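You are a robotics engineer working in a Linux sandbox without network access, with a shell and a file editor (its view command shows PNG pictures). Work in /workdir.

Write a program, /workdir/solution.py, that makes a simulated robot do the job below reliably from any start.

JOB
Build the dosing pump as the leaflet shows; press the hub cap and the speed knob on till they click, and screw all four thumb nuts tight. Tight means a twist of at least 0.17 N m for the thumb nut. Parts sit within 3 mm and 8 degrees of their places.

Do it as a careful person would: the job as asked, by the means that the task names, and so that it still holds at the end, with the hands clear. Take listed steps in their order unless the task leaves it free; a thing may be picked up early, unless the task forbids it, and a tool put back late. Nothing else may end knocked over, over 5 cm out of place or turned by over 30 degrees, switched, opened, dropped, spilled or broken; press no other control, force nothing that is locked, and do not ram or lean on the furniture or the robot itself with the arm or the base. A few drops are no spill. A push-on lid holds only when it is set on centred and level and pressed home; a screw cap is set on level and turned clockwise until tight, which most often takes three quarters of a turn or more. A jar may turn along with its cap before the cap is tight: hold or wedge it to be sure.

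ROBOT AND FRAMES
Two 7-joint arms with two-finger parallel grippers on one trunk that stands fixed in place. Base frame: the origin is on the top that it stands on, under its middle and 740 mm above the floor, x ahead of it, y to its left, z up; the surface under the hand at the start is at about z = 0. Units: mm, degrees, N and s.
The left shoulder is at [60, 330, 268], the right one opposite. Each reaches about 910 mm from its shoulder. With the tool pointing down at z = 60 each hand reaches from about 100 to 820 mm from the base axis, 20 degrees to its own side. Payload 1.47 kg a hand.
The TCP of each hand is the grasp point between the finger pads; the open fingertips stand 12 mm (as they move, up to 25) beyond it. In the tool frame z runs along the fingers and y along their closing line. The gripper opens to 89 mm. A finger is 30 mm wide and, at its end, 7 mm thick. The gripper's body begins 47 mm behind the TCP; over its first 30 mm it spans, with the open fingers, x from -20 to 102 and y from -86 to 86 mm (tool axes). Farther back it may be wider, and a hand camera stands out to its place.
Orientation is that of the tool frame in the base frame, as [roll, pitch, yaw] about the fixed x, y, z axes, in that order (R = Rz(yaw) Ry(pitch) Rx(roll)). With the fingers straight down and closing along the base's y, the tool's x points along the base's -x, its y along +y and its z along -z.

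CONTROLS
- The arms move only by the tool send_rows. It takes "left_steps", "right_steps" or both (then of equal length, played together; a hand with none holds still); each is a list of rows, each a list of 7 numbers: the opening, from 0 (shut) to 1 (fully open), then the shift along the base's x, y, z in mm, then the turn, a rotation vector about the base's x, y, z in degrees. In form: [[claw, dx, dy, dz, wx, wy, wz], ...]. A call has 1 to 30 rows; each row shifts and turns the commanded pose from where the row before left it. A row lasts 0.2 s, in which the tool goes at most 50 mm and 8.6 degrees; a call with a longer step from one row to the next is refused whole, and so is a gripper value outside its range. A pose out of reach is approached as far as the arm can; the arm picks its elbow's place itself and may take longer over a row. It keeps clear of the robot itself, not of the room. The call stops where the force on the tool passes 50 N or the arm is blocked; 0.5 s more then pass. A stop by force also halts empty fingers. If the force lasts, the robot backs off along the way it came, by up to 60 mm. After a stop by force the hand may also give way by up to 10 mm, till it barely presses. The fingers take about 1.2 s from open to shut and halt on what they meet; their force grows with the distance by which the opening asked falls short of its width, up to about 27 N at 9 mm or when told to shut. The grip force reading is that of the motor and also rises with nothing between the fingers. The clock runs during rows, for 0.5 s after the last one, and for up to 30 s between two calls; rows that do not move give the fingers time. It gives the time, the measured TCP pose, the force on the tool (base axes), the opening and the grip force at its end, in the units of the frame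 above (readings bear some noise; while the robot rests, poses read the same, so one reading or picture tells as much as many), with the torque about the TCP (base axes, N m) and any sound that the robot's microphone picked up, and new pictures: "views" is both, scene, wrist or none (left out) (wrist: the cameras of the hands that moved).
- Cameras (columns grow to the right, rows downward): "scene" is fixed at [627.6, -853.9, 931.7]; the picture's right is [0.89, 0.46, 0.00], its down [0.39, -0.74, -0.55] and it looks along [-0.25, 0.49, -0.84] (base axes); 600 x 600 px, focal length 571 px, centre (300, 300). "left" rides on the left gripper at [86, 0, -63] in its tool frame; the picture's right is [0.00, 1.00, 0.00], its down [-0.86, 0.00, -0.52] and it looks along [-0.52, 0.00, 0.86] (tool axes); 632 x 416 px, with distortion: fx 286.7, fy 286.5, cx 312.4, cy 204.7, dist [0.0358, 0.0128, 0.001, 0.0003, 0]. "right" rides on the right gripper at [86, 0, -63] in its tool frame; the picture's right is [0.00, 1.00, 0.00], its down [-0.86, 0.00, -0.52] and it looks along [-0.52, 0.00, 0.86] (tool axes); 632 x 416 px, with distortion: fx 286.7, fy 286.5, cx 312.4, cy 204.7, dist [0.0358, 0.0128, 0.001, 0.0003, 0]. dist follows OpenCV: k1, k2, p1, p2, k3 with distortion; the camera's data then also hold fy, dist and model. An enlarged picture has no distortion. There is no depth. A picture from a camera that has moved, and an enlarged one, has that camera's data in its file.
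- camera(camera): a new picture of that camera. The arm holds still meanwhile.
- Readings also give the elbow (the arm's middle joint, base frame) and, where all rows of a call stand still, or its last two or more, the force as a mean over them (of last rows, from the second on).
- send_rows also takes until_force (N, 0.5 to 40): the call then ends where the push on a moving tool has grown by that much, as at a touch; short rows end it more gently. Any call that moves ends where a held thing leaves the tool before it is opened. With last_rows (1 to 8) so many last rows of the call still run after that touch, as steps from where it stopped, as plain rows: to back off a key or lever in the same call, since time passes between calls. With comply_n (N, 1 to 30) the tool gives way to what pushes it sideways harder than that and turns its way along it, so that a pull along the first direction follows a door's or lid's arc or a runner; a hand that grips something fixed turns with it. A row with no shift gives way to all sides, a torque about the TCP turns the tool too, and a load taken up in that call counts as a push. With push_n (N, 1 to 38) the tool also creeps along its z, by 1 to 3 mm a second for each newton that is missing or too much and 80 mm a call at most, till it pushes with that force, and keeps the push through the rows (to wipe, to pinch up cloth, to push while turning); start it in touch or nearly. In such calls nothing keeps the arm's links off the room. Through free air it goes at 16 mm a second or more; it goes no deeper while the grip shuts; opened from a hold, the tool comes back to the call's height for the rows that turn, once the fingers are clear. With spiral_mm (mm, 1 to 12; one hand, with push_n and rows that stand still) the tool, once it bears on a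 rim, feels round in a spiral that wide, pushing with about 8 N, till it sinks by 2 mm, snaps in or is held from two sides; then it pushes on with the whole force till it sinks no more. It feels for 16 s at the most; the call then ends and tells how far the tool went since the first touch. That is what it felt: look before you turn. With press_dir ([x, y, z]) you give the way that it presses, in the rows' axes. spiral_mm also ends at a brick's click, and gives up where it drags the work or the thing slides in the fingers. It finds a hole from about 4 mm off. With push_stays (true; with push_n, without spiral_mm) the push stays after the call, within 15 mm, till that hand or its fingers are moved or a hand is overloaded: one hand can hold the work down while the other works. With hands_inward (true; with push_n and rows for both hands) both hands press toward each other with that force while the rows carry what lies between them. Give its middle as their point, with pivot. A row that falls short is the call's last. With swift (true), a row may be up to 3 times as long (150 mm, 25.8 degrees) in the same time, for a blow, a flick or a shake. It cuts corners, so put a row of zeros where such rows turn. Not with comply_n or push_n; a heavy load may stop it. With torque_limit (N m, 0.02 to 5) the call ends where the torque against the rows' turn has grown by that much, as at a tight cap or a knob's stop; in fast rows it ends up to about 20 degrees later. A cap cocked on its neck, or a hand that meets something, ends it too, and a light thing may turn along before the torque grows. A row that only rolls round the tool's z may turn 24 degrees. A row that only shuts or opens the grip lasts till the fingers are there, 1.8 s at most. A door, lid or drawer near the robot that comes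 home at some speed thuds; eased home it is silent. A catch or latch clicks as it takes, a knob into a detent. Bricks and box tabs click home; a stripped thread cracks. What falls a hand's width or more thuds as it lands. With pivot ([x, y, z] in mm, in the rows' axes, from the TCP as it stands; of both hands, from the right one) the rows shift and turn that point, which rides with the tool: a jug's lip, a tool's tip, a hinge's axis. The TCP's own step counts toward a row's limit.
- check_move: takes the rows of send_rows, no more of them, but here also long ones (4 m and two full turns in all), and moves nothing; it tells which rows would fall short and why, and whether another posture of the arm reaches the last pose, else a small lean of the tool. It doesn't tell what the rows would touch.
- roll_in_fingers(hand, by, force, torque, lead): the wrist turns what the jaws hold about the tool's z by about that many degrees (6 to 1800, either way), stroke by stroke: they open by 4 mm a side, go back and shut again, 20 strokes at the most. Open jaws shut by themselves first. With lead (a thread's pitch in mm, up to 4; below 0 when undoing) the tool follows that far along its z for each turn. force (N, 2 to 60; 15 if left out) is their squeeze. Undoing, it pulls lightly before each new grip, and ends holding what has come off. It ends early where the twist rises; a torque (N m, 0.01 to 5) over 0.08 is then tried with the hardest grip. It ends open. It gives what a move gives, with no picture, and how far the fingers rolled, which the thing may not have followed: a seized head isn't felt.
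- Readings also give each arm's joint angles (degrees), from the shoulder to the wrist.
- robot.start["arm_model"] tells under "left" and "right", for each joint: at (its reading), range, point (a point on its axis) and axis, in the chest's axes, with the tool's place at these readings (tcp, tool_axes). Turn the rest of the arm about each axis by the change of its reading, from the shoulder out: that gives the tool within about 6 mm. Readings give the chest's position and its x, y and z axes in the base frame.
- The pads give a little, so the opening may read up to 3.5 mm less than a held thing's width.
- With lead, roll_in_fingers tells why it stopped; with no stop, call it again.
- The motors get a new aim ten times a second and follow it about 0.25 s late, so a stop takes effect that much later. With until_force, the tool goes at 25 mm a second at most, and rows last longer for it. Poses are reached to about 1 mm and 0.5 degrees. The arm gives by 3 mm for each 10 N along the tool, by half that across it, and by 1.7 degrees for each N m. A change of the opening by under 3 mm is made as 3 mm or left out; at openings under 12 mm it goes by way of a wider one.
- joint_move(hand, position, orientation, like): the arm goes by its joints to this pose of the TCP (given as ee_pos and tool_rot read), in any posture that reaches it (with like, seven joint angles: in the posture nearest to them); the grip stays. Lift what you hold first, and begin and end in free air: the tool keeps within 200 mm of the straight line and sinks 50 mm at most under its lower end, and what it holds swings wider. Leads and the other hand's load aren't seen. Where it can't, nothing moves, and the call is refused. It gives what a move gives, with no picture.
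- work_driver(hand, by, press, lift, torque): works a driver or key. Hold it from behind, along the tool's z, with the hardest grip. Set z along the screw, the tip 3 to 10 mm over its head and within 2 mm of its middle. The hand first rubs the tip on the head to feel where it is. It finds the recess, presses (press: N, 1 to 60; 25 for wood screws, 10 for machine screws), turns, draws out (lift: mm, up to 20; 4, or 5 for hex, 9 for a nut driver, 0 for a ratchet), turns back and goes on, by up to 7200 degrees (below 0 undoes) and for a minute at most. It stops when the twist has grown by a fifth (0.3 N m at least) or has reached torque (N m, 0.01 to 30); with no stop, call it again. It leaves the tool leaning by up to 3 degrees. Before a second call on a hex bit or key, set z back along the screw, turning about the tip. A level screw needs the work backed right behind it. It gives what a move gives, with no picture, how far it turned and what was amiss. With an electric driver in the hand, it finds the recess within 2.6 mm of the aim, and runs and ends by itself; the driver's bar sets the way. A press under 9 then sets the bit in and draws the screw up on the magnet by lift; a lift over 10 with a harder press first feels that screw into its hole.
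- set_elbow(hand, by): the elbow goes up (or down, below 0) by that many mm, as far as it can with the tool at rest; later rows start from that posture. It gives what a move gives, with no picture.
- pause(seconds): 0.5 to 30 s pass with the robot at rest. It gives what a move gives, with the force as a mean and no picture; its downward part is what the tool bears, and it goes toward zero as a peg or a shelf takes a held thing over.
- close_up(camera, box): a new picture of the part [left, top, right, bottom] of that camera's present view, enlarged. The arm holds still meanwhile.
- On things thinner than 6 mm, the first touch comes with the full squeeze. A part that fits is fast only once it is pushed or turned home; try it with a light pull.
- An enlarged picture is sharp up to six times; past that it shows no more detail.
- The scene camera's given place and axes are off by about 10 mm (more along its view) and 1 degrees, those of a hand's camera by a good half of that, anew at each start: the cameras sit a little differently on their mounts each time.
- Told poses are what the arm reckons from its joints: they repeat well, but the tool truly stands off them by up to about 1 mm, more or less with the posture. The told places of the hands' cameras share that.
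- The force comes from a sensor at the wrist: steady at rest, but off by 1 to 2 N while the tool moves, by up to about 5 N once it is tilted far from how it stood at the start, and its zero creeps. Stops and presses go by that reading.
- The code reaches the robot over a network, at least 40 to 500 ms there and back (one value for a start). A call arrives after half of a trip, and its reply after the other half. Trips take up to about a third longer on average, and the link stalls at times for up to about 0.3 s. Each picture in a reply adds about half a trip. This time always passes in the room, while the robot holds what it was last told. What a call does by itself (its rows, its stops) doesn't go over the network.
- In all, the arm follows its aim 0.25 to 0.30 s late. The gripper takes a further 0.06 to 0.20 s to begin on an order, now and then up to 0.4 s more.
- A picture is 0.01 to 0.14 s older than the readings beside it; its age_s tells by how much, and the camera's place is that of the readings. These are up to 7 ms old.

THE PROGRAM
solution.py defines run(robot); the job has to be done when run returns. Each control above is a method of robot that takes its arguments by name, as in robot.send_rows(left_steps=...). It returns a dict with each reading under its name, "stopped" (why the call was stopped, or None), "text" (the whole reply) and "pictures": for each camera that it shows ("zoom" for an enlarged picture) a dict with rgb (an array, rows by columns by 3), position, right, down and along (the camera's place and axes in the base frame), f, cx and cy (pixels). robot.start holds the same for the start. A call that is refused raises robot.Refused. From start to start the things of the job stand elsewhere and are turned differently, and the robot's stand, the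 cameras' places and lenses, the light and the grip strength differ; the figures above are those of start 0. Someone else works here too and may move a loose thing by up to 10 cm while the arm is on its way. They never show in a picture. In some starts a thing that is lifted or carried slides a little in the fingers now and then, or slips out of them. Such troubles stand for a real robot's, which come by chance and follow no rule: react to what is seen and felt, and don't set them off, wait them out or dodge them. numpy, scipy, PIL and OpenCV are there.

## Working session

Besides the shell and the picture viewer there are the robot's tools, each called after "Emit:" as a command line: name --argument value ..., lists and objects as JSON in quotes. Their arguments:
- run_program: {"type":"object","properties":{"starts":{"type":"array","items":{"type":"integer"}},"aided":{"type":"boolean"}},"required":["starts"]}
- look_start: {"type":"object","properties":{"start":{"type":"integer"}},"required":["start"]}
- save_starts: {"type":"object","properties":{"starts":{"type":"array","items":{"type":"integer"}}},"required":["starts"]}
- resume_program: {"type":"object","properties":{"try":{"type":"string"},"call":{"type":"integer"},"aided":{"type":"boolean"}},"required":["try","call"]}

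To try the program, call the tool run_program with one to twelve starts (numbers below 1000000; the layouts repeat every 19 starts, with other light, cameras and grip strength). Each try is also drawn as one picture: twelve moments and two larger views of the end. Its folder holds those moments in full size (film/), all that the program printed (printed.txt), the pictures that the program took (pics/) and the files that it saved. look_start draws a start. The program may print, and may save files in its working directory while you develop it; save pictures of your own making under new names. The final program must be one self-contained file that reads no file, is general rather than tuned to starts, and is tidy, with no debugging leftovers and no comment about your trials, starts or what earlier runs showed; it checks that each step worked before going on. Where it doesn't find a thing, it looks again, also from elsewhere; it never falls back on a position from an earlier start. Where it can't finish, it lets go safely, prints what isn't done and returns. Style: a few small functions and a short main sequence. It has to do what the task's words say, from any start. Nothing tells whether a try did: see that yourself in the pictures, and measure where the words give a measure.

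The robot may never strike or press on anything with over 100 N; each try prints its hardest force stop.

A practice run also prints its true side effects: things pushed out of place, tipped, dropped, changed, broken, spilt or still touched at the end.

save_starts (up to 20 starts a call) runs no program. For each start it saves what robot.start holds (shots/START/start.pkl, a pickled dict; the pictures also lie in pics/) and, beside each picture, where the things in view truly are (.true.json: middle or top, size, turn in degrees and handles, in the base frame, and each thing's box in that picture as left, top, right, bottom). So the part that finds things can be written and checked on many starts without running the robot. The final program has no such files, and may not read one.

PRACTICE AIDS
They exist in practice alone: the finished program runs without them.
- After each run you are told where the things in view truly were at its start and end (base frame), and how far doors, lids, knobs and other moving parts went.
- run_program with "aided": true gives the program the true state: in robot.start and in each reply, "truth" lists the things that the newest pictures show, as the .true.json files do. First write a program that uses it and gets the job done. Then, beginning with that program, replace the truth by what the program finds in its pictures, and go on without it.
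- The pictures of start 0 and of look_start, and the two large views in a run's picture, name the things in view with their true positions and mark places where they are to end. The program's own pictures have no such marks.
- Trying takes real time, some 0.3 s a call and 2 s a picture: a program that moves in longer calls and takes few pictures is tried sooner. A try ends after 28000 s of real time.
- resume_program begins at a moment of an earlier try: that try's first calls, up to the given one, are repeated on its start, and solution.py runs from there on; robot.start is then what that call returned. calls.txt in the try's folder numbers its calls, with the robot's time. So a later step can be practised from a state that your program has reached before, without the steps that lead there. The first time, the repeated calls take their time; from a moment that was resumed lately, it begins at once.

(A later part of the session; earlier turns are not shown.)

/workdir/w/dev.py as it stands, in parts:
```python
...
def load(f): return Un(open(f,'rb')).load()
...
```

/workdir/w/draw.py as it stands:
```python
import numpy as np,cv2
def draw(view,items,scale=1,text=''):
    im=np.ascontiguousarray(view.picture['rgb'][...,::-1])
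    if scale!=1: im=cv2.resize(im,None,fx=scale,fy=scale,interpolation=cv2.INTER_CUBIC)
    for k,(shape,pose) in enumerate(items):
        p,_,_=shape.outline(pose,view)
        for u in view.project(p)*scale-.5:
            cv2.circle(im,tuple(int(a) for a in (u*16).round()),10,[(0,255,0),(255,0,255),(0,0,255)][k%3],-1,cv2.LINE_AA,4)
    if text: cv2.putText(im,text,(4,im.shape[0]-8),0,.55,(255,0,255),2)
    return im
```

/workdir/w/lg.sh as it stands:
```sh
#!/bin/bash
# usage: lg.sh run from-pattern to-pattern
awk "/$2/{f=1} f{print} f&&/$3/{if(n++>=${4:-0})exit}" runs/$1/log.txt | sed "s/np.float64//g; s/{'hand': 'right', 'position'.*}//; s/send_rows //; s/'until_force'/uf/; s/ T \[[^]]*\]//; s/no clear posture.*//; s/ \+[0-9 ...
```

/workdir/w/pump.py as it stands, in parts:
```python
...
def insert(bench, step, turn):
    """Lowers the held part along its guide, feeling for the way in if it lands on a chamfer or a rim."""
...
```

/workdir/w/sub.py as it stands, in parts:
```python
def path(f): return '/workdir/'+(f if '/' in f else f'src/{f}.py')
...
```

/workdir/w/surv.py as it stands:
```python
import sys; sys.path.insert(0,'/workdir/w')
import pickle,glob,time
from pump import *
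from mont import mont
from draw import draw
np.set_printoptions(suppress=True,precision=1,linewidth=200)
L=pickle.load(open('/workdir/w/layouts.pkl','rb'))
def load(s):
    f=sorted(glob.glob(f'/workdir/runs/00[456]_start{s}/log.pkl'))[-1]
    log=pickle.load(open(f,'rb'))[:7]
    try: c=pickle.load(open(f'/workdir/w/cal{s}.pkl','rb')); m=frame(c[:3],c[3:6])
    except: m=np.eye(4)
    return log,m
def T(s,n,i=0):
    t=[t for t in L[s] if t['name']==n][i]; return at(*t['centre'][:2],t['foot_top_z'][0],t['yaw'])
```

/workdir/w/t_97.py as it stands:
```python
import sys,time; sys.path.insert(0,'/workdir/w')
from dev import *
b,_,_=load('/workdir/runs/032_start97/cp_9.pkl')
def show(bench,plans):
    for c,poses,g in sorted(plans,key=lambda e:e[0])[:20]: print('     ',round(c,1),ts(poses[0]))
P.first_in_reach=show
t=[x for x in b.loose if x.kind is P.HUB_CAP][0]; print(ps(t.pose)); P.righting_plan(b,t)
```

```bash
cd /workdir && cat w/dev.py; cat w/t_surv.py; ls runs/032_start102 | head -80
```

```text
"""Development wrapper: logs, annotated pictures, checkpoints."""
import sys,os,time,pickle,traceback,importlib
sys.path.insert(0,'/workdir/w')
import numpy as np,cv2
import pump as P
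from draw import draw
np.set_printoptions(suppress=True,precision=2,linewidth=220)
NAMES={id(v):k for k,v in vars(P).items() if isinstance(v,(P.Shape,P.Kind))}
GLOB={k:v for k,v in vars(P).items() if isinstance(v,(P.Shape,P.Kind))}
for i,st in enumerate(getattr(P,'STEPS',[])):
    GLOB[f'step{i}']=st; NAMES[id(st)]=f'step{i}'
    if id(st.guide) not in NAMES: GLOB[f'guide{i}']=st.guide; NAMES[id(st.guide)]=f'guide{i}'
for w in range(0,91): GLOB[f'fingers{w}']=None
class S: mute=False; limit=2500; shorts=0; maxshort=700; calls=0; t0=time.time(); robot=None; n=0; depth=0; truth=None; simt=0; fing={}
def log(*a): print(f'[{S.calls:4d} {S.simt:5.0f}s {time.time()-S.t0:4.0f}r]',*a,file=S.out,flush=True)
def ps(p):
    return f'({p[0,3]:.1f},{p[1,3]:.1f},{p[2,3]:.1f} y{P.heading(p[:,0]):.1f} l{P.lean(p):.1f})'
def ts(p):
    r,h,roll=P.wrist(p); tilt=np.degrees(np.arctan2(p[2,0],-p[2,2]))
    return f'({p[0,3]:.1f},{p[1,3]:.1f},{p[2,3]:.1f} roll{roll:.0f} tilt{tilt:.1f} wr{r:.0f})'
class Spy:
    def __init__(s,r): s._r=r; s.start=r.start; s.Refused=r.Refused
    def __getattr__(s,n):
        f=getattr(s._r,n)
        def g(**k):
            S.calls+=1
            if S.calls>S.limit or S.shorts>S.maxshort: raise KeyboardInterrupt('budget')
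            try: r=f(**k)
            except Exception as e: log('REFUSED',n,e); raise
            S.simt=r.get('time',S.simt)
            pass
            if r.get('truth'): S.truth=r['truth']
            S.joints=r.get('right_joint angles',getattr(S,'joints',0))
            opts={a:b for a,b in k.items() if not a.endswith('_steps')}
            if n=='check_move':
                if 'short' in r['text']: S.shorts+=1; log('  check:',r['text'][r['text'].find('(row'):][:170].replace('\n',' '))
            elif n not in('camera','close_up'):
                known=('time','left_','right_','chest')
                extra=' | '.join(l for l in r['text'].split('\n') if l.strip() and not l.strip().startswith(known) and 'joints allow' not in l).replace('right hand out of reach, approached as far as the arm can','OOR')
                rows=k.get('right_steps',[])
                if opts or r['stopped'] or extra not in getattr(S,'plain',()) or S.verbose:
                    extra=extra.replace('(right hand): the force on the tool changed by as much as was asked; the commanded pose now lies on the row\'s line, as far along as the tool got','TOUCH')
                    log(f'  {n} n={len(rows)}',opts,np.array(r['right_ee_pos']),'w',r['right_width'],'F',np.array(r['right_ft_force']),'T',np.array(r['right_wrist_torque']),*(['J',np.array(r['right_joint angles']).round()] if S.verbose or n!='send_rows' else []),extra[:700])
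                if not opts and not r['stopped'] and not hasattr(S,'plain'): S.plain=(extra,'')
            return r
        return g
def wrap(owner,name,after=None,before=None):
    f=getattr(owner,name,None)
    if f is None: return
    def g(*a,**k):
        if before: before(*a,**k)
        S.depth+=name in('refine','locate')
        try: r=f(*a,**k)
        finally: S.depth-=name in('refine','locate')
        if after: after(r,*a,**k)
        return r
    setattr(owner,name,g)
def save_fit(shape,start,fit,view):
    S.n+=1; nm=NAMES.get(id(shape),'?')
    d=P.apply(fit.pose,shape.middle)-P.apply(start,shape.middle)
    log(f'  fit#{S.n} {nm} {ps(fit.pose)} d={d} t={P.turn_between(start,fit.pose)} share={fit.share:.2f} spread={fit.spread:.2f} len={fit.length:.0f}')
    if S.pics:
        cv2.imwrite(f'fit{S.n:03d}.jpg',draw(view,[(shape,fit.pose)],1,f'{S.n} {nm} {fit.share:.2f}'))
def on_refine(fit,shape,pose,views,*a,**k):
    if S.depth==0 and len(views)<4 and not S.mute: save_fit(shape,pose,fit,views[-1])
    if S.mute and (S.last is None or fit.merit>S.last[2].merit): S.last=(shape,pose,fit,views[-1])
def on_locate(fit,shape,guesses,view,*a,**k):
    if S.depth==0: save_fit(shape,guesses[0],fit,view)
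class Pk(pickle.Pickler):
    def persistent_id(s,o):
        if isinstance(o,Spy): return 'robot'
        if id(o) in NAMES: return NAMES[id(o)]
        if id(o) in S.fing: return S.fing[id(o)]
class Un(pickle.Unpickler):
    def persistent_load(s,i): return S.robot if i=='robot' else P.fingers(int(i[7:])) if i.startswith('fingers') else GLOB[i]
def dump(o,f):
    P.View.__getstate__=lambda v:{**v.__dict__,'blurred':{}}
    Pk(open(f,'wb')).dump(o)
def load(f): return Un(open(f,'rb')).load()
def checkpoint(bench,name):
    views=bench.views
    if name!='stock': bench.views=[]
    dump((bench,S.calls,S.n),f'cp_{name}.pkl'); bench.views=views; log('CHECKPOINT',name,'call',S.calls)
def setup(robot,verbose=False,pics=True,keep=True):
    S.out=open('log.txt','w'); S.real=sys.stdout; sys.stdout=S.out; S.robot=Spy(robot); S.verbose=verbose; S.pics=pics; S.t0=time.time()
    wrap(P,'refine',on_refine); wrap(P,'locate',on_locate)
    wrap(P,'fingers',lambda r,w:S.fing.__setitem__(id(r),f'fingers{w}'))
    def on_look(v,*a,**k):
        if keep: dump((v,a[0].pose,a[0].width),f'view{S.calls:04d}.pkl')
    wrap(P.Hand,'look',on_look)
    wrap(P.Bench,'travel',lambda r,b,g:log('  travel ->',ts(b.hand.pose),np.round(S.joints)))
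    wrap(P,'examine',lambda r,b,k,s:log('examine',k.name,s,'->',r and (r.kind.name,r.middle,ps(r.pose))))
    wrap(P,'calibrate',lambda r,b:log('calibrated',b.hand.mount[:3,3],P.turn_between(np.eye(4),b.hand.mount),'motor',ps(b.pump[None].pose),'centre',P.apply(b.pump[None].pose,(30,0,69))))
    wrap(P,'find_large',lambda r,sh,*a,**k:log('large',NAMES[id(sh)],ps(r)))
    wrap(P,'direct_plan',lambda r,b,t,s:log('direct',t.kind.name,ps(t.pose),r and ('pick',ts(t.pose@P.at(yaw=r[1])@r[0].pose),'turn',r[2])))
    wrap(P,'righting_plan',lambda r,b,t:log('righting',t.kind.name,ps(t.pose),r and ('pick',ts(t.pose@r.pose),'w',round(r.width,1),'tipping',round(r.tipping),'cost',round(r.cost,1))))
    wrap(P,'take',lambda r,b,t,g:log('taken w',b.hand.width,'hold',b.hold[:3,3],'nominal',P.inv(g.pose)[:3,3]))
    wrap(P,'see_hold',lambda r,b:(setattr(S,'mute',False),S.last and save_fit(*S.last)),lambda b:(setattr(S,'mute',True),setattr(S,'last',None)))
    wrap(P,'see_hold',lambda r,b:log('hold',b.hold[:3,3],'axis',b.hold[:3,2]*57.3,'w',b.hand.width))
    wrap(P,'aim',lambda r,b,s,t:(log('aim',ts(r)),setattr(S,'goal',r)))
    wrap(P.Hand,'feel',lambda r,h,g,*a,**k:log('  feel left',round(r,1),'off goal',(h.pose-getattr(S,'goal',g))[:3,3] if P.norm((h.pose-getattr(S,'goal',g))[:2,3])<10 else (h.pose-g)[:3,3],P.turn_between(g,h.pose)))
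    wrap(P,'note',lambda r,b,k,p:log('noted',k.name,ps(r.pose)))
    wrap(P,'find_leaflet',lambda r,*a:log('leaflet',ps(r)))
    return S.robot
def guarded(f):
    try: f()
    except BaseException: traceback.print_exc(file=S.out); log('CRASH'); print('CRASH',traceback.format_exc()[-400:],file=S.real)
    log('END'); sys.stdout=S.real; print(''.join(l for l in open('log.txt') if l.startswith(('Trying','Stopped','The pump','Looking')) or 'leant' in l)[-1200:])
import sys; sys.path.insert(0,'/workdir/w')
from surv import *
ims=[]; out={}
for s in map(int,sys.argv[1:]):
    log,m=load(s); t=time.time()
    V=[View(e['pic'],m,[(fingers(89),frame(e['p'])@np.block([[e['R'],np.zeros((3,1))],[np.zeros((1,3)),1]]))]) for e in log]
    known=[(TRUNK,np.eye(4)),(ARM_FOOT,frame(BASE))]
    lf=find_leaflet(V); known.append((LEAFLET,lf)); t1=time.time()
    r={}
    for n,sh,z,foot,per in (('pump motor',MOTOR,62,0,360),('track housing',HOUSING,56,0,360),('tray',TRAY,12,0,180),('mat',MAT,12,0,180),('pump cover',COVER,4.8,20,90)):
        p=find_large(sh,z,foot,V,known,per); f=refine(sh,p,V,[4,4,0,0,0,3],4); r[n]=f
        if n not in('tray','mat'): known.append((sh,f.pose))
    def d(n,ref,per=360): e=inv(ref)@r[n].pose; return '%s %.0f %.0f y%.0f s%.2f'%(n[-5:],e[0,3],e[1,3],wrap(heading(e[:,0]),per),r[n].share)
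    print(s,d('pump motor',T(s,'pump motor')@at(-30)),'|',d('track housing',T(s,'track housing')),'|',d('tray',T(s,'keeper disc')@at(0,-55),180),'|',d('mat',T(s,'pump cover')@at(30,-60),180),'|',d('pump cover',T(s,'pump cover'),90),'t %.1f %.1f'%(t1-t,time.time()-t1),flush=True)
    out[s]=(lf,r)
    pickle.dump((lf,{k:f.pose for k,f in r.items()}),open(f'w/large{s}.pkl','wb'))
calls.txt
film
film.png
fit001.jpg
fit002.jpg
fit003.jpg
fit004.jpg
fit005.jpg
fit006.jpg
fit007.jpg
fit008.jpg
fit009.jpg
fit010.jpg
fit011.jpg
fit012.jpg
fit013.jpg
fit014.jpg
fit015.jpg
fit016.jpg
fit017.jpg
fit018.jpg
fit019.jpg
fit020.jpg
fit021.jpg
fit022.jpg
fit023.jpg
fit024.jpg
fit025.jpg
fit026.jpg
fit027.jpg
fit028.jpg
fit029.jpg
fit030.jpg
log.txt
pics
printed.txt
solution.py
view0005.pkl
view0009.pkl
view0012.pkl
view0015.pkl
view0019.pkl
view0022.pkl
view0025.pkl
view0028.pkl
view0031.pkl
view0040.pkl
view0043.pkl
view0046.pkl
view0051.pkl
view0054.pkl
view0057.pkl
view0060.pkl
view0063.pkl
view0067.pkl
view0070.pkl
view0074.pkl
view0078.pkl
view0081.pkl
view0085.pkl
view0088.pkl
view0093.pkl
view0096.pkl
view0099.pkl
view0102.pkl
view0105.pkl
view0108.pkl
```

```bash
cd /workdir && cat w/fk.py w/ik.py; cat solution.py | head -60
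```

```text
import sys,pickle; sys.path.insert(0,'/workdir/w')
from dev import *
import glob,re
st=pickle.load(open('/workdir/shots/0/start.pkl','rb'))
M=st['arm_model']['right']
chest=np.array(st['chest position'])
def fk(q):
    T=np.eye(4); pts=[]; axes=[]
    for p,ax,a0,a in zip(M['point'],M['axis'],M['at'],q):
        p=np.array(p)+chest; ax=np.array(ax)
        pts.append(P.apply(T,p)); axes.append(T[:3,:3]@ax)
        T=T@P.frame(p,ax*(a-a0))@P.frame(-p)
    return np.array(pts),np.array(axes),P.apply(T,np.array(M['tcp'])+chest)
if __name__=='__main__':
    for q in ([91,-41,-167,153,-61,-66,-17],[0,-15,0,110,0,95,0]):
        p,a,t=fk(q); print(np.c_[p,a],t)
    for f in sorted(glob.glob('/workdir/runs/02[2-5]*/log.txt')):
        for l in open(f):
            m=re.search(r'travel -> (\(.*\)) \[(.*)\]',l)
            if m:
                q=np.array(m[2].split(),float); p,a,t=fk(q)
                if min(p[3,2],p[4,2])<260: print(f[14:25],m[1],q,'elbow',p[3].round(),'wrist',p[4].round())
from fk import *
from scipy.optimize import least_squares
R0=np.array(M['tool_axes']).T
def fkp(q):
    T=np.eye(4); pts=[]
    for p,ax,a0,a in zip(M['point'],M['axis'],M['at'],q):
        p=np.array(p)+chest; ax=np.array(ax); pts.append(P.apply(T,p))
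        T=T@P.frame(p,ax*(a-a0))@P.frame(-p)
    E=np.eye(4); E[:3,:3]=R0; E[:3,3]=np.array(M['tcp'])+chest
    return T@E,np.array(pts)
LO,HI=np.array(M['range']).T
def ik(goal,q0,free=(0,1,3,5,6)):
    q=np.array(q0,float); free=list(free)
    def f(x):
        q[free]=x; return np.r_[P.move_between(fkp(q)[0],goal)*(1,1,1,3,3,3),(x-np.array(q0)[free])*.001]
    r=least_squares(f,q[free]); f(r.x); return q.copy(),P.norm(r.fun[:6])
if __name__=='__main__':
    print(M['range']); T,p=fkp([0,0,0,90,0,90,0]); print(p-P.BASE,T)
    for z in (30,90,130,160,210,260):
        for nm,q0 in (('plain',[0,-50,0,165,0,70,0]),('flip',[0,-20,0,150,180,-50,180])):
            out=[]
            for r in (200,180,160,140,120,100):
                q,e=ik(P.tool_pose(P.BASE+(r,0,z),180),q0); out.append(f'{r}:{q[[1,3,5]].round().astype(int)}{"!" if e>3 else ""}')
            print(z,nm,*out)
import sys; sys.path.insert(0,'/workdir/w')
from dev import *
import os
def run(robot):
    raw=robot; robot=setup(robot,pics=False,keep=False)
    def main():
        key=min((58,62,67,75),key=lambda s:abs(np.load(f'/workdir/w/first{s}.npy')-robot.start['pictures']['right']['position']).max())
        h=P.Hand(robot); P.park_left_arm(robot); h.lift(max(380-h.pose[2,3],0)); h.grip(28)
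        spots={58:[(136,100,P.HUB_CAP),(115,90,P.HUB_CAP)],62:[(45,94,P.SPEED_KNOB),(45,80,P.YELLOW_ROLLER)],67:[(90,85,P.HUB_CAP),(160,110,P.HUB_CAP)],75:[(0,85,P.HUB_CAP),(-30,95,P.HUB_CAP)]}[key]
        for be,r,kind in spots:
            h.follow(P.swing(h.aim,P.at_rest(P.tool_pose(P.BASE+P.polar(r,be,30),0)),340)); h.unwind()
            th=P.Thing(kind.shape,P.frame(P.BASE+P.polar(r,be)),kind)
            for tilt in (-22,-33,-40,38,47,57,68,78):
                out=''
                for d in (-45,-30,-20,-10,0,10,20,30,45):
                    yaw=be+d+(180 if tilt<0 else 0)
                    gs=[th.pose@g.pose for g in P.loose_grips(th,yaw,tilt,0) if g.cost<7]
                    if not gs: out+=' -'; continue
                    g=max(gs,key=lambda g:P.norm((P.backed(g,47)[:3,3]-P.BASE)[:2]))
                    up=P.backed(g,60)
                    path=P.swing(h.aim,up,340)
                    t=raw.check_move(right_steps=h.rows([*path[::-1-len(path)//12][::-1],g],2000,170))['text']
                    out+=' '+('OK' if 'short' not in t else 'ap' if 'another posture' in t else '.')
                    if d==0: note=ts(g)+t[t.find('(row'):][:60].replace('\n',' ')
                log('RES',be,r,f'{tilt:4d}',out,'|',note)
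    guarded(main)
```

```bash
cd /workdir && grep -h RES runs/034_start*/log.txt | grep -E " -(22|33|40) " | cut -c20-220; python3 w/t_97.py
```

```text
 RES 136 100  -22  OK OK OK OK ap ap ap . . | (-20.4,-252.3,30.4 roll180 tilt-22.0 wr224)(row 6: the arm would meet the robot's body; short by 10.0 m
 RES 136 100  -33  . OK OK ap ap ap . . . | (-18.1,-254.6,30.7 roll180 tilt-33.0 wr272)(row 6: the arm would meet the robot's body; short by 28.0 m
 RES 136 100  -40  . ap ap ap ap ap . . . | (-18.8,-253.9,30.3 roll180 tilt-40.0 wr302)(row 6: the arm would meet the robot's body; short by 30.0 m
 RES 115 90  -22  OK OK OK OK OK OK . . . | (17.0,-237.7,30.4 roll180 tilt-22.0 wr214)h
 RES 115 90  -33  . OK OK OK OK . . . . | (18.3,-240.7,30.7 roll180 tilt-33.0 wr262)h
 RES 115 90  -40  . OK OK ap ap . . . . | (17.9,-239.8,30.3 roll180 tilt-40.0 wr292)(row 10: the arm would meet the robot's body; short by 23.0 
 RES 45 94  -22  OK OK OK OK OK OK OK OK OK | (138.6,-251.4,30.2 roll180 tilt-22.0 wr224)h
 RES 45 94  -33  OK OK OK OK OK OK OK OK OK | (138.0,-252.0,30.5 roll180 tilt-33.0 wr274)h
 RES 45 94  -40  . OK OK OK OK OK OK OK OK | (137.2,-252.8,30.2 roll180 tilt-40.0 wr302)h
 RES 45 80  -22  . . . . OK OK OK ap . | (129.0,-261.0,32.2 roll180 tilt-22.0 wr210)h
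 RES 45 80  -33  . . . ap OK OK OK ap . | (130.2,-259.8,32.4 roll180 tilt-33.0 wr263)h
 RES 45 80  -40  . . . ap OK OK OK OK . | (130.5,-259.5,30.4 roll180 tilt-40.0 wr293)h
 RES 90 85  -22  OK OK OK OK OK OK OK OK . | (60.0,-233.2,30.4 roll180 tilt-22.0 wr209)h
 RES 90 85  -33  . OK OK OK OK OK OK OK . | (60.0,-236.4,30.7 roll180 tilt-33.0 wr257)h
 RES 90 85  -40  . OK OK OK OK OK ap ap . | (60.0,-235.4,30.3 roll180 tilt-40.0 wr287)h
 RES 160 110  -22  OK ap ap ap ap ap ap ap ap | (-54.5,-288.3,30.4 roll180 tilt-22.0 wr234)(row 6: the arm would meet the robot's body; short by 50.0 m
 RES 160 110  -33  . ap ap ap ap ap ap ap . | (-51.4,-289.5,30.7 roll180 tilt-33.0 wr282)(row 6: the arm would meet the robot's body; short by 48.0 m
 RES 160 110  -40  . ap ap ap ap ap ap ap . | (-52.4,-289.1,30.3 roll180 tilt-40.0 wr312)(row 6: the arm would meet the robot's body; short by 67.0 m
 RES 0 85  -22  . . . . . . . . . | (156.8,-330.0,30.4 roll180 tilt-22.0 wr209)(row 10: the arm would meet the robot's body; short by 20.0 
 RES 0 85  -33  . . . . . . . . . | (153.6,-330.0,30.7 roll180 tilt-33.0 wr257)(row 10: the arm would meet the robot's body; short by 28.0 
 RES 0 85  -40  . . . . . . . . . | (154.6,-330.0,30.3 roll180 tilt-40.0 wr287)(row 10: the arm would meet the robot's body; short by 24.0 
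 RES -30 95  -22  . OK OK OK OK OK OK OK . | (152.5,-383.4,30.4 roll180 tilt-22.0 wr219)h
 RES -30 95  -33  . OK OK OK OK OK OK . . | (149.7,-381.8,30.7 roll180 tilt-33.0 wr267)h
 RES -30 95  -40  . OK OK OK OK OK OK . . | (150.6,-382.3,30.3 roll180 tilt-40.0 wr297)h
(-11.8,-261.2,0.4 y-0.1 l0.0)
      4.5 (-14.5,-256.6,30.8 roll173 tilt-22.0 wr215)
      4.5 (-14.0,-259.0,30.8 roll179 tilt-22.0 wr215)
      4.7 (-13.7,-258.0,31.1 roll174 tilt-33.0 wr264)
      5.0 (-16.2,-256.9,31.1 roll180 tilt-33.0 wr269)
      5.2 (-12.6,-258.2,30.8 roll166 tilt-22.0 wr207)
      5.3 (-8.7,-255.9,31.1 roll153 tilt-33.0 wr216)
      5.7 (-17.1,-258.2,31.1 roll185 tilt-33.0 wr267)
      7.6 (-20.1,-256.4,30.8 roll186 tilt-22.0 wr220)
      8.0 (-8.8,-256.0,30.9 roll336 tilt38.0 wr235)
      8.4 (-11.8,-262.4,30.8 roll158 tilt-22.0 wr194)
      8.8 (-11.0,-258.2,30.8 roll152 tilt-22.0 wr185)
      9.4 (-2.4,-251.9,25.2 roll341 tilt68.0 wr306)
      9.6 (-10.6,-256.8,31.0 roll334 tilt25.0 wr199)
      10.3 (-24.6,-257.8,25.2 roll7 tilt68.0 wr382)
      10.4 (-11.8,-254.4,31.0 roll340 tilt25.0 wr215)
      10.5 (-22.1,-258.5,28.1 roll8 tilt57.0 wr353)
      10.5 (-25.1,-261.2,25.2 roll11 tilt68.0 wr370)
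      10.9 (-23.3,-254.6,25.2 roll3 tilt68.0 wr389)
      11.2 (-14.8,-256.0,30.9 roll354 tilt38.0 wr288)
      11.2 (-21.0,-255.9,28.1 roll4 tilt57.0 wr360)
```

```bash
cd /workdir && W=230 w/lg.sh 032_start97 "STEP 9" "END" | head -70; grep -E "leaflet|large|calibrated|Looking|fit#" runs/032_start102/log.txt | cut -c1-200
```

```text
[ 354   552s] === STEP 9 hub cap
[ 354   552s] direct hub cap (-11.8,-261.2,0.4 y-0.1 l0.0) None
[ 355   552s]   check: (row 16: the arm would meet the robot's body; short by 20.0 mm and 4.0 degrees; 
[ 356   552s]   check: (row 18: the arm would meet the robot's body; short by 25.0 mm and 0.0 degrees; 
[ 357   552s]   check: (row 17: the arm would meet the robot's body; short by 23.0 mm and 4.0 degrees; 
[ 358   552s]   check: (row 17: the arm would meet the robot's body; short by 18.0 mm and 4.0 degrees; 
[ 359   552s]   check: (row 18: the arm would meet the robot's body; short by 24.0 mm and 0.0 degrees; 
[ 360   552s]   check: (row 17: the arm would meet the robot's body; short by 19.0 mm and 4.0 degrees; 
[ 360   552s] righting hub cap (-11.8,-261.2,0.4 y-0.1 l0.0) None
Trying again, since the hub cap cannot be gripped where it lies.
[ 364   569s]   joint_move n=0  [ 472.9 -403.5  340.2] w 63.7 F [0.  0.  0.7] J [ -9. -11.  -1. 111.  -0.  81.  -0.] head pan, tilt: [-26.4, 57.4]
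[ 364   569s] direct hub cap (-11.8,-261.2,0.4 y-0.1 l0.0) None
[ 365   569s]   check: (row 21: the arm would meet the robot's body; short by 23.0 mm and 2.0 degrees; 
[ 366   569s]   check: (row 23: the arm would meet the robot's body; short by 26.0 mm and 0.0 degrees; 
[ 367   569s]   check: (row 21: the arm would meet the robot's body; short by 24.0 mm and 1.0 degrees; 
[ 368   569s]   check: (row 22: the arm would meet the robot's body; short by 54.0 mm and 0.0 degrees; 
[ 369   569s]   check: (row 23: the arm would meet the robot's body; short by 54.0 mm and 0.0 degrees; 
[ 370   569s]   check: (row 21: the arm would meet the robot's body; short by 30.0 mm and 0.0 degrees; 
[ 371   569s]   check: (row 22: the arm would meet the robot's body; short by 29.0 mm and 0.0 degrees; 
[ 371   569s] righting hub cap (-11.8,-261.2,0.4 y-0.1 l0.0) None
Trying again, since the hub cap cannot be gripped where it lies.
[ 374   578s]   joint_move n=0  [ 473.  -403.6  340.3] w 63.7 F [-0.2 -0.1  0.4] J [ -9. -11.  -1. 111.  -0.  81.  -0.] head pan, tilt: [-26.4, 57.4]
[ 374   578s] direct hub cap (-11.8,-261.2,0.4 y-0.1 l0.0) None
[ 375   578s]   check: (row 21: the arm would meet the robot's body; short by 23.0 mm and 2.0 degrees; 
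[ 376   578s]   check: (row 23: the arm would meet the robot's body; short by 26.0 mm and 0.0 degrees; 
[ 377   578s]   check: (row 21: the arm would meet the robot's body; short by 24.0 mm and 1.0 degrees; 
[ 378   578s]   check: (row 22: the arm would meet the robot's body; short by 54.0 mm and 0.0 degrees; 
[ 379   578s]   check: (row 23: the arm would meet the robot's body; short by 54.0 mm and 0.0 degrees; 
[ 380   578s]   check: (row 21: the arm would meet the robot's body; short by 30.0 mm and 0.0 degrees; 
[ 381   578s]   check: (row 22: the arm would meet the robot's body; short by 30.0 mm and 0.0 degrees; 
[ 381   578s] righting hub cap (-11.8,-261.2,0.4 y-0.1 l0.0) None
Trying again, since the hub cap cannot be gripped where it lies.
[ 384   586s]   joint_move n=0  [ 473.  -403.6  340.3] w 63.7 F [-0.2  0.1  0.6] J [ -9. -11.  -1. 111.  -0.  81.  -0.] head pan, tilt: [-26.4, 57.4]
[ 386   589s]   travel -> (605.9,-550.5,285.6 roll180 tilt24.8 wr463) [-15.   4.  -7. 112.   1.  40.  -1.]
[ 389   591s]   travel -> (646.9,-380.7,286.0 roll179 tilt25.2 wr461) [ -6.   4.   1. 112.  -1.  39.   1.]
[ 392   594s]   travel -> (415.7,-459.8,336.1 roll181 tilt25.1 wr251) [-14. -40.  -4. 142.  -4.  52.   3.]
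[ 395   596s]   travel -> (395.7,-270.1,341.2 roll180 tilt20.0 wr238) [  3. -44.   5. 141.   5.  62.  -4.]
[ 398   599s]   travel -> (286.4,-103.3,310.6 roll180 tilt20.1 wr217) [ 24. -51.  15. 148.  17.  62. -14.]
[ 401   601s]   travel -> (176.2,-9.4,290.4 roll179 tilt19.9 wr239) [ 40. -48.  24. 149.  25.  59. -20.]
[ 404   604s]   travel -> (72.7,-151.0,302.8 roll151 tilt10.2 wr131) [ 48. -79.  18. 153.  20.  95.  -8.]
[ 405   604s] large HOUSING (491.1,-373.8,0.4 y43.1 l0.0)
[ 407   613s]   travel -> (491.2,-373.3,202.7 roll180 tilt0.0 wr433) [ -5.  -5.  -1. 127.  -0.  58.   0.]
[ 408   613s]   fit#156 HOUSING (491.2,-372.9,0.4 y43.1 l0.0) d=[0.09 0.9  0.  ] t=[ 0.    0.   43.14] share=0.74 spread=0.74 len=1024
[ 408   613s]   fit#157 HOUSING (491.2,-372.9,0.4 y43.1 l0.0) d=[-0. -0.  0.] t=[0. 0. 0.] share=0.74 spread=0.74 len=1024
[ 408   613s] noted track housing (491.2,-372.9,0.4 y43.1 l0.0)
[ 408   613s] examine track housing [ 491.08 -373.79    0.36] -> ('track housing', array([ 491.17, -372.89,   28.4 ]), '(491.2,-372.9,0.4 y43.1 l0.0)')
[ 408   613s] large COVER (658.7,-485.1,20.4 y43.9 l0.0)
[ 410   620s]   travel -> (658.6,-484.4,199.3 roll180 tilt0.0 wr618) [-11.  31.  -5.  80.   3.  70.  -2.]
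[ 411   620s]   fit#158 COVER (656.4,-484.4,12.4 y41.0 l0.0) d=[-2.38  0.75  0.  ] t=[ 0.    0.   41.05] share=0.30 spread=0.30 len=814
[ 411   620s]   fit#159 COVER (659.0,-484.8,20.4 y43.9 l0.0) d=[0.28 0.31 0.  ] t=[ 0.    0.   43.94] share=0.84 spread=0.84 len=729
[ 411   620s]   fit#160 COVER (659.0,-484.8,20.4 y43.9 l0.0) d=[0. 0. 0.] t=[0. 0. 0.] share=0.84 spread=0.84 len=729
[ 411   620s] noted cover (659.0,-484.8,20.4 y43.9 l0.0)
[ 411   620s] examine cover [ 658.74 -485.12   20.36] -> ('cover', array([ 659.02, -484.81,   30.36]), '(659.0,-484.8,20.4 y43.9 l0.0)')
[ 415   635s]   set_elbow n=0 {'hand': 'right', 'by': 100} [ -66.9 -276.9  169.6] w 63.7 F [-0.1 -0.6  0.4] J [-168.  -57.  -19.  165.  -19.   91.   -8.] head pan, tilt: [-26.4, 57.4]
[ 415   635s]   travel -> (-66.9,-276.9,169.6 roll202 tilt-20.1 wr228) [-168.  -57.  -19.  165.  -19.   91.   -8.]
[ 416   635s]   fit#161 CAP (-11.3,-261.0,0.4 y0.0 l0.0) d=[-1.33 -0.04  0.  ] t=[0.   0.   0.01] share=0.84 spread=0.82 len=161
[ 416   635s]   fit#162 CAP (-11.3,-261.0,0.4 y0.0 l0.0) d=[-0.  0.  0.] t=[0.   0.   0.01] share=0.84 spread=0.82 len=161
[ 416   635s] noted hub cap (-11.3,-261.0,0.4 y0.0 l0.0)
[ 416   635s] examine hub cap [ -10.   -261.      0.36] -> ('hub cap', array([ -11.33, -261.04,    6.9 ]), '(-11.3,-261.0,0.4 y0.0 l0.0)')
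[ 420   650s]   set_elbow n=0 {'hand': 'right', 'by': 100} [ 646.2 -613.3  134.1] w 63.7 F [-0.1 -0.4  0.2] J [-39.  43.  20.  73. -15.  66.   8.] OOR: row 1 | head pan, tilt: [-26.4, 57.4]
[ 420   650s]   travel -> (646.2,-613.3,134.1 roll180 tilt-0.1 wr652) [-39.  43.  20.  73. -15.  66.   8.]
[ 421   650s]   fit#163 NUT (644.5,-609.1,12.4 y0.1 l0.0) d=[-1.49  3.9   0.  ] t=[0.  0.  0.1] share=0.79 spread=0.77 len=210
[ 421   650s]   fit#164 ROLLER (640.8,-620.5,21.4 y168.6 l90.0) d=[-3.17  2.32 -1.  ] t=[ 12.12 121.28 121.28] share=0.30 spread=0.27 len=146
[ 421   650s]   fit#165 ROLLER (638.8,-615.9,20.4 y140.4 l67.3) d=[-1.4   4.32  1.23] t=[ -8.57 -22.52  16.52] share=0.32 spread=0.30 len=156
[ 421   650s]   fit#166 NUT (644.5,-609.1,12.4 y0.2 l0.0) d=[ 0. -0.  0.] t=[0.  0.  0.1] share=0.79 spread=0.77 len=210
[ 421   650s]   fit#167 ROLLER (638.8,-615.9,20.2 y140.6 l67.1) d=[-0.07 -0.02 -0.15] t=[ 0.08 -0.23  0.21] share=0.32 spread=0.30 len=156
[ 421   650s] noted thumb nut (644.5,-609.1,12.4 y0.2 l0.0)
[ 421   650s] examine thumb nut [ 646.   -613.     12.36] -> ('thumb nut', array([ 644.51, -609.11,   20.4 ]), '(644.5,-609.1,12.4 y0.2 l0.0)')
[ 423   658s]   travel -> (729.5,-414.4,122.5 roll180 tilt0.2 wr674) [-21.  50.  23.  64. -19.  69.   9.]
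[ 424   658s]   fit#168 NUT (730.6,-415.4,0.4 y0.1 l0.0) d=[ 0.65 -0.45  0.  ] t=[0.   0.   0.07] share=0.70 spread=0.69 len=213
[  25    32s   51r] leaflet (298.3,-240.1,0.0 y-60.7 l0.0)
[  25    32s   56r] large MOTOR (556.8,-518.0,0.0 y-41.3 l0.0)
[  46    60s   89r]   fit#1 LANDMARKS (581.1,-525.3,12.8 y-41.1 l0.1) d=[24.3  -7.18 24.86] t=[ 0.01 -0.05  0.19] share=0.06 spread=0.06 len=448
[  46    60s   92r]   fit#2 LANDMARKS (551.3,-529.6,9.3 y-41.2 l0.4) d=[ -5.76 -12.18  21.28] t=[ 0.38 -0.14  0.13] share=0.11 spread=0.10 len=435
[  46    60s   94r]   fit#3 LANDMARKS (574.8,-538.2,-1.8 y-41.9 l0.1) d=[ 17.73 -20.24  10.26] t=[-0.05 -0.02 -0.6 ] share=0.10 spread=0.09 len=393
[  46    60s   96r]   fit#4 LANDMARKS (550.5,-520.1,12.8 y-41.5 l0.3) d=[-5.97 -2.25 24.64] t=[ 0.08  0.26 -0.18] share=0.12 spread=0.12 len=428
[  46    60s   97r]   fit#5 LANDMARKS (554.1,-517.8,7.0 y-41.2 l0.3) d=[-2.44 -0.18 18.88] t=[0.3  0.16 0.13] share=0.13 spread=0.13 len=442
[  46    60s   99r]   fit#6 LANDMARKS (563.6,-540.4,-27.4 y-41.3 l0.2) d=[ 6.72 -4.18 -0.94] t=[ 0.22 -0.07 -0.06] share=0.12 spread=0.12 len=435
[  46    60s   99r]   fit#7 LANDMARKS (554.4,-538.5,-22.3 y-41.5 l0.2) d=[-2.23 -1.69  4.24] t=[-0.16  0.15 -0.28] share=0.10 spread=0.10 len=433
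[  46    60s  100r]   fit#8 LANDMARKS (556.7,-542.0,-27.0 y-41.1 l0.2) d=[ 0.09 -4.95 -0.44] t=[-0.2   0.1   0.11] share=0.11 spread=0.11 len=391
[  46    60s  101r]   fit#9 LANDMARKS (552.7,-530.3,-20.0 y-41.4 l0.2) d=[-3.77  6.55  6.51] t=[-0.12  0.18 -0.14] share=0.12 spread=0.12 len=428
[  46    60s  102r]   fit#10 LANDMARKS (553.2,-533.6,-23.9 y-41.7 l0.2) d=[-3.44  3.1   2.58] t=[-0.08  0.14 -0.45] share=0.15 spread=0.15 len=442
[  46    60s  103r]   fit#11 LANDMARKS (559.8,-536.1,-27.6 y-41.6 l0.3) d=[ 3.62  1.35 -0.66] t=[ 0.25  0.12 -0.03] share=0.12 spread=0.12 len=435
[  46    60s  103r]   fit#12 LANDMARKS (558.4,-538.5,-27.4 y-41.9 l0.2) d=[ 2.21 -0.67 -0.42] t=[ 0.02  0.19 -0.35] share=0.07 spread=0.06 len=433
[  46    60s  104r]   fit#13 LANDMARKS (553.5,-541.2,-26.6 y-42.0 l0.1) d=[-3.21 -3.5   0.46] t=[ 0.05 -0.09 -0.42] share=0.08 spread=0.08 len=393
[  46    60s  104r]   fit#14 LANDMARKS (555.8,-534.0,-26.5 y-42.3 l0.2) d=[-1.13  3.69  0.65] t=[ 0.02 -0.15 -0.72] share=0.11 spread=0.10 len=428
[  46    60s  104r]   fit#15 LANDMARKS (556.3,-538.0,-27.8 y-41.9 l0.2) d=[ 0.05 -0.13 -0.75] t=[-0.03  0.15 -0.37] share=0.16 spread=0.16 len=442
Looking again, since the motor was not recognised.
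[  70    91s  146r] leaflet (435.6,-81.5,0.0 y-33.5 l0.0)
[  70    91s  152r] large MOTOR (361.7,-273.9,0.0 y-42.8 l0.0)
[  88   121s  181r]   fit#16 LANDMARKS (345.8,-259.0,-5.7 y-41.8 l0.5) d=[-14.8   15.52   6.13] t=[-0.15  0.48  0.97] share=0.15 spread=0.14 len=447
[  88   121s  183r]   fit#17 LANDMARKS (342.2,-256.3,3.3 y-42.6 l0.3) d=[-19.13  18.03  15.29] t=[-0.18  0.22  0.22] share=0.19 spread=0.17 len=434
[  88   121s  184r]   fit#18 LANDMARKS (349.4,-273.4,8.8 y-42.1 l0.4) d=[-11.5    0.97  20.7 ] t=[-0.1   0.36  0.67] share=0.23 spread=0.23 len=452
[  88   121s  185r]   fit#19 LANDMARKS (374.4,-294.0,2.5 y-42.7 l0.4) d=[ 12.02 -20.22  14.62] t=[ 0.09 -0.39  0.06] share=0.17 spread=0.16 len=430
[  88   121s  187r]   fit#20 LANDMARKS (351.0,-267.3,-9.3 y-43.3 l0.2) d=[-10.64   6.52   2.68] t=[-0.02  0.15 -0.48] share=0.19 spread=0.17 len=399
[  88   121s  188r]   fit#21 LANDMARKS (353.1,-266.1,-11.5 y-42.8 l0.2) d=[ 0.48  1.7  -0.73] t=[ 0.18 -0.05  0.81] share=0.17 spread=0.15 len=447
[  88   121s  188r]   fit#22 LANDMARKS (354.1,-276.2,-12.3 y-43.1 l0.3) d=[ 0.96 -7.72 -1.27] t=[-0.23 -0.25  0.52] share=0.20 spread=0.18 len=432
[  88   121s  189r]   fit#23 LANDMARKS (361.6,-260.5,-10.6 y-43.3 l0.1) d=[8.83 7.19 0.18] t=[0.14 0.02 0.28] share=0.20 spread=0.19 len=452
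[  88   121s  190r]   fit#24 LANDMARKS (350.6,-259.6,-5.5 y-43.9 l0.3) d=[-1.84  8.07  5.2 ] t=[ 0.07  0.28 -0.3 ] share=0.20 spread=0.19 len=434
[  88   121s  191r]   fit#25 LANDMARKS (345.2,-259.3,-5.5 y-43.2 l0.8) d=[-6.13  8.6   5.05] t=[0.04 0.79 0.44] share=0.21 spread=0.20 len=393
[  88   121s  192r]   fit#26 LANDMARKS (350.6,-265.0,-6.2 y-39.2 l0.1) d=[2.22 3.12 0.53] t=[0.13 0.07 0.53] share=0.16 spread=0.14 len=446
[  88   121s  193r]   fit#27 LANDMARKS (345.1,-265.7,-7.3 y-39.2 l0.2) d=[-2.99  2.7  -0.5 ] t=[-0.    0.2   0.59] share=0.21 spread=0.19 len=432
[  88   121s  193r]   fit#28 LANDMARKS (347.3,-268.5,-7.2 y-39.1 l0.4) d=[-0.69  0.29 -0.44] t=[-0.22  0.29  0.71] share=0.22 spread=0.20 len=452
[  88   121s  194r]   fit#29 LANDMARKS (349.1,-268.8,-7.0 y-39.8 l0.3) d=[ 0.55 -1.19 -0.28] t=[ 0.28  0.04 -0.  ] share=0.20 spread=0.19 len=433
[  88   121s  194r]   fit#30 LANDMARKS (346.9,-268.2,-5.6 y-39.9 l0.8) d=[-0.39 -0.13  0.99] t=[-0.   0.8 -0.1] share=0.22 spread=0.22 len=395
Looking again, since the motor was not recognised.
Looking again, since the leaflet was not found.
```

```bash
cd /workdir && cat w/mont.py; python3 - <<'E'
import sys; sys.path.insert(0,'/workdir/w')
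from dev import *
import glob
fs=sorted(glob.glob('/workdir/runs/032_start102/view*.pkl'))[:7]
ims=[load(f)[0].picture['rgb'] for f in fs]
ims.append(np.zeros_like(ims[0]))
im=np.vstack([np.hstack(ims[i:i+2]) for i in range(0,8,2)])
cv2.imwrite('/workdir/w/m1.png',im[...,::-1])
E
```

```text
import sys,cv2,numpy as np,glob
def mont(files,out,cols=3,scale=1.0,label=True):
    ims=[]
    for f in files:
        im=cv2.imread(f) if isinstance(f,str) else f
        ims.append((f if isinstance(f,str) else '',im))
    H=max(i.shape[0] for _,i in ims);W=max(i.shape[1] for _,i in ims)
    rows=(len(ims)+cols-1)//cols
    M=np.zeros((rows*H,cols*W,3),np.uint8)
    for k,(f,im) in enumerate(ims):
        y,x=k//cols*H,k%cols*W
        M[y:y+im.shape[0],x:x+im.shape[1]]=im
        if label and f: cv2.putText(M,f.split('/')[-1][:-4],(x+3,y+14),0,.5,(255,0,255),1)
    if scale!=1: M=cv2.resize(M,None,fx=scale,fy=scale,interpolation=cv2.INTER_AREA)
    cv2.imwrite(out,M)
if __name__=='__main__':
    mont(sys.argv[4:],sys.argv[1],int(sys.argv[2]),float(sys.argv[3]))
```

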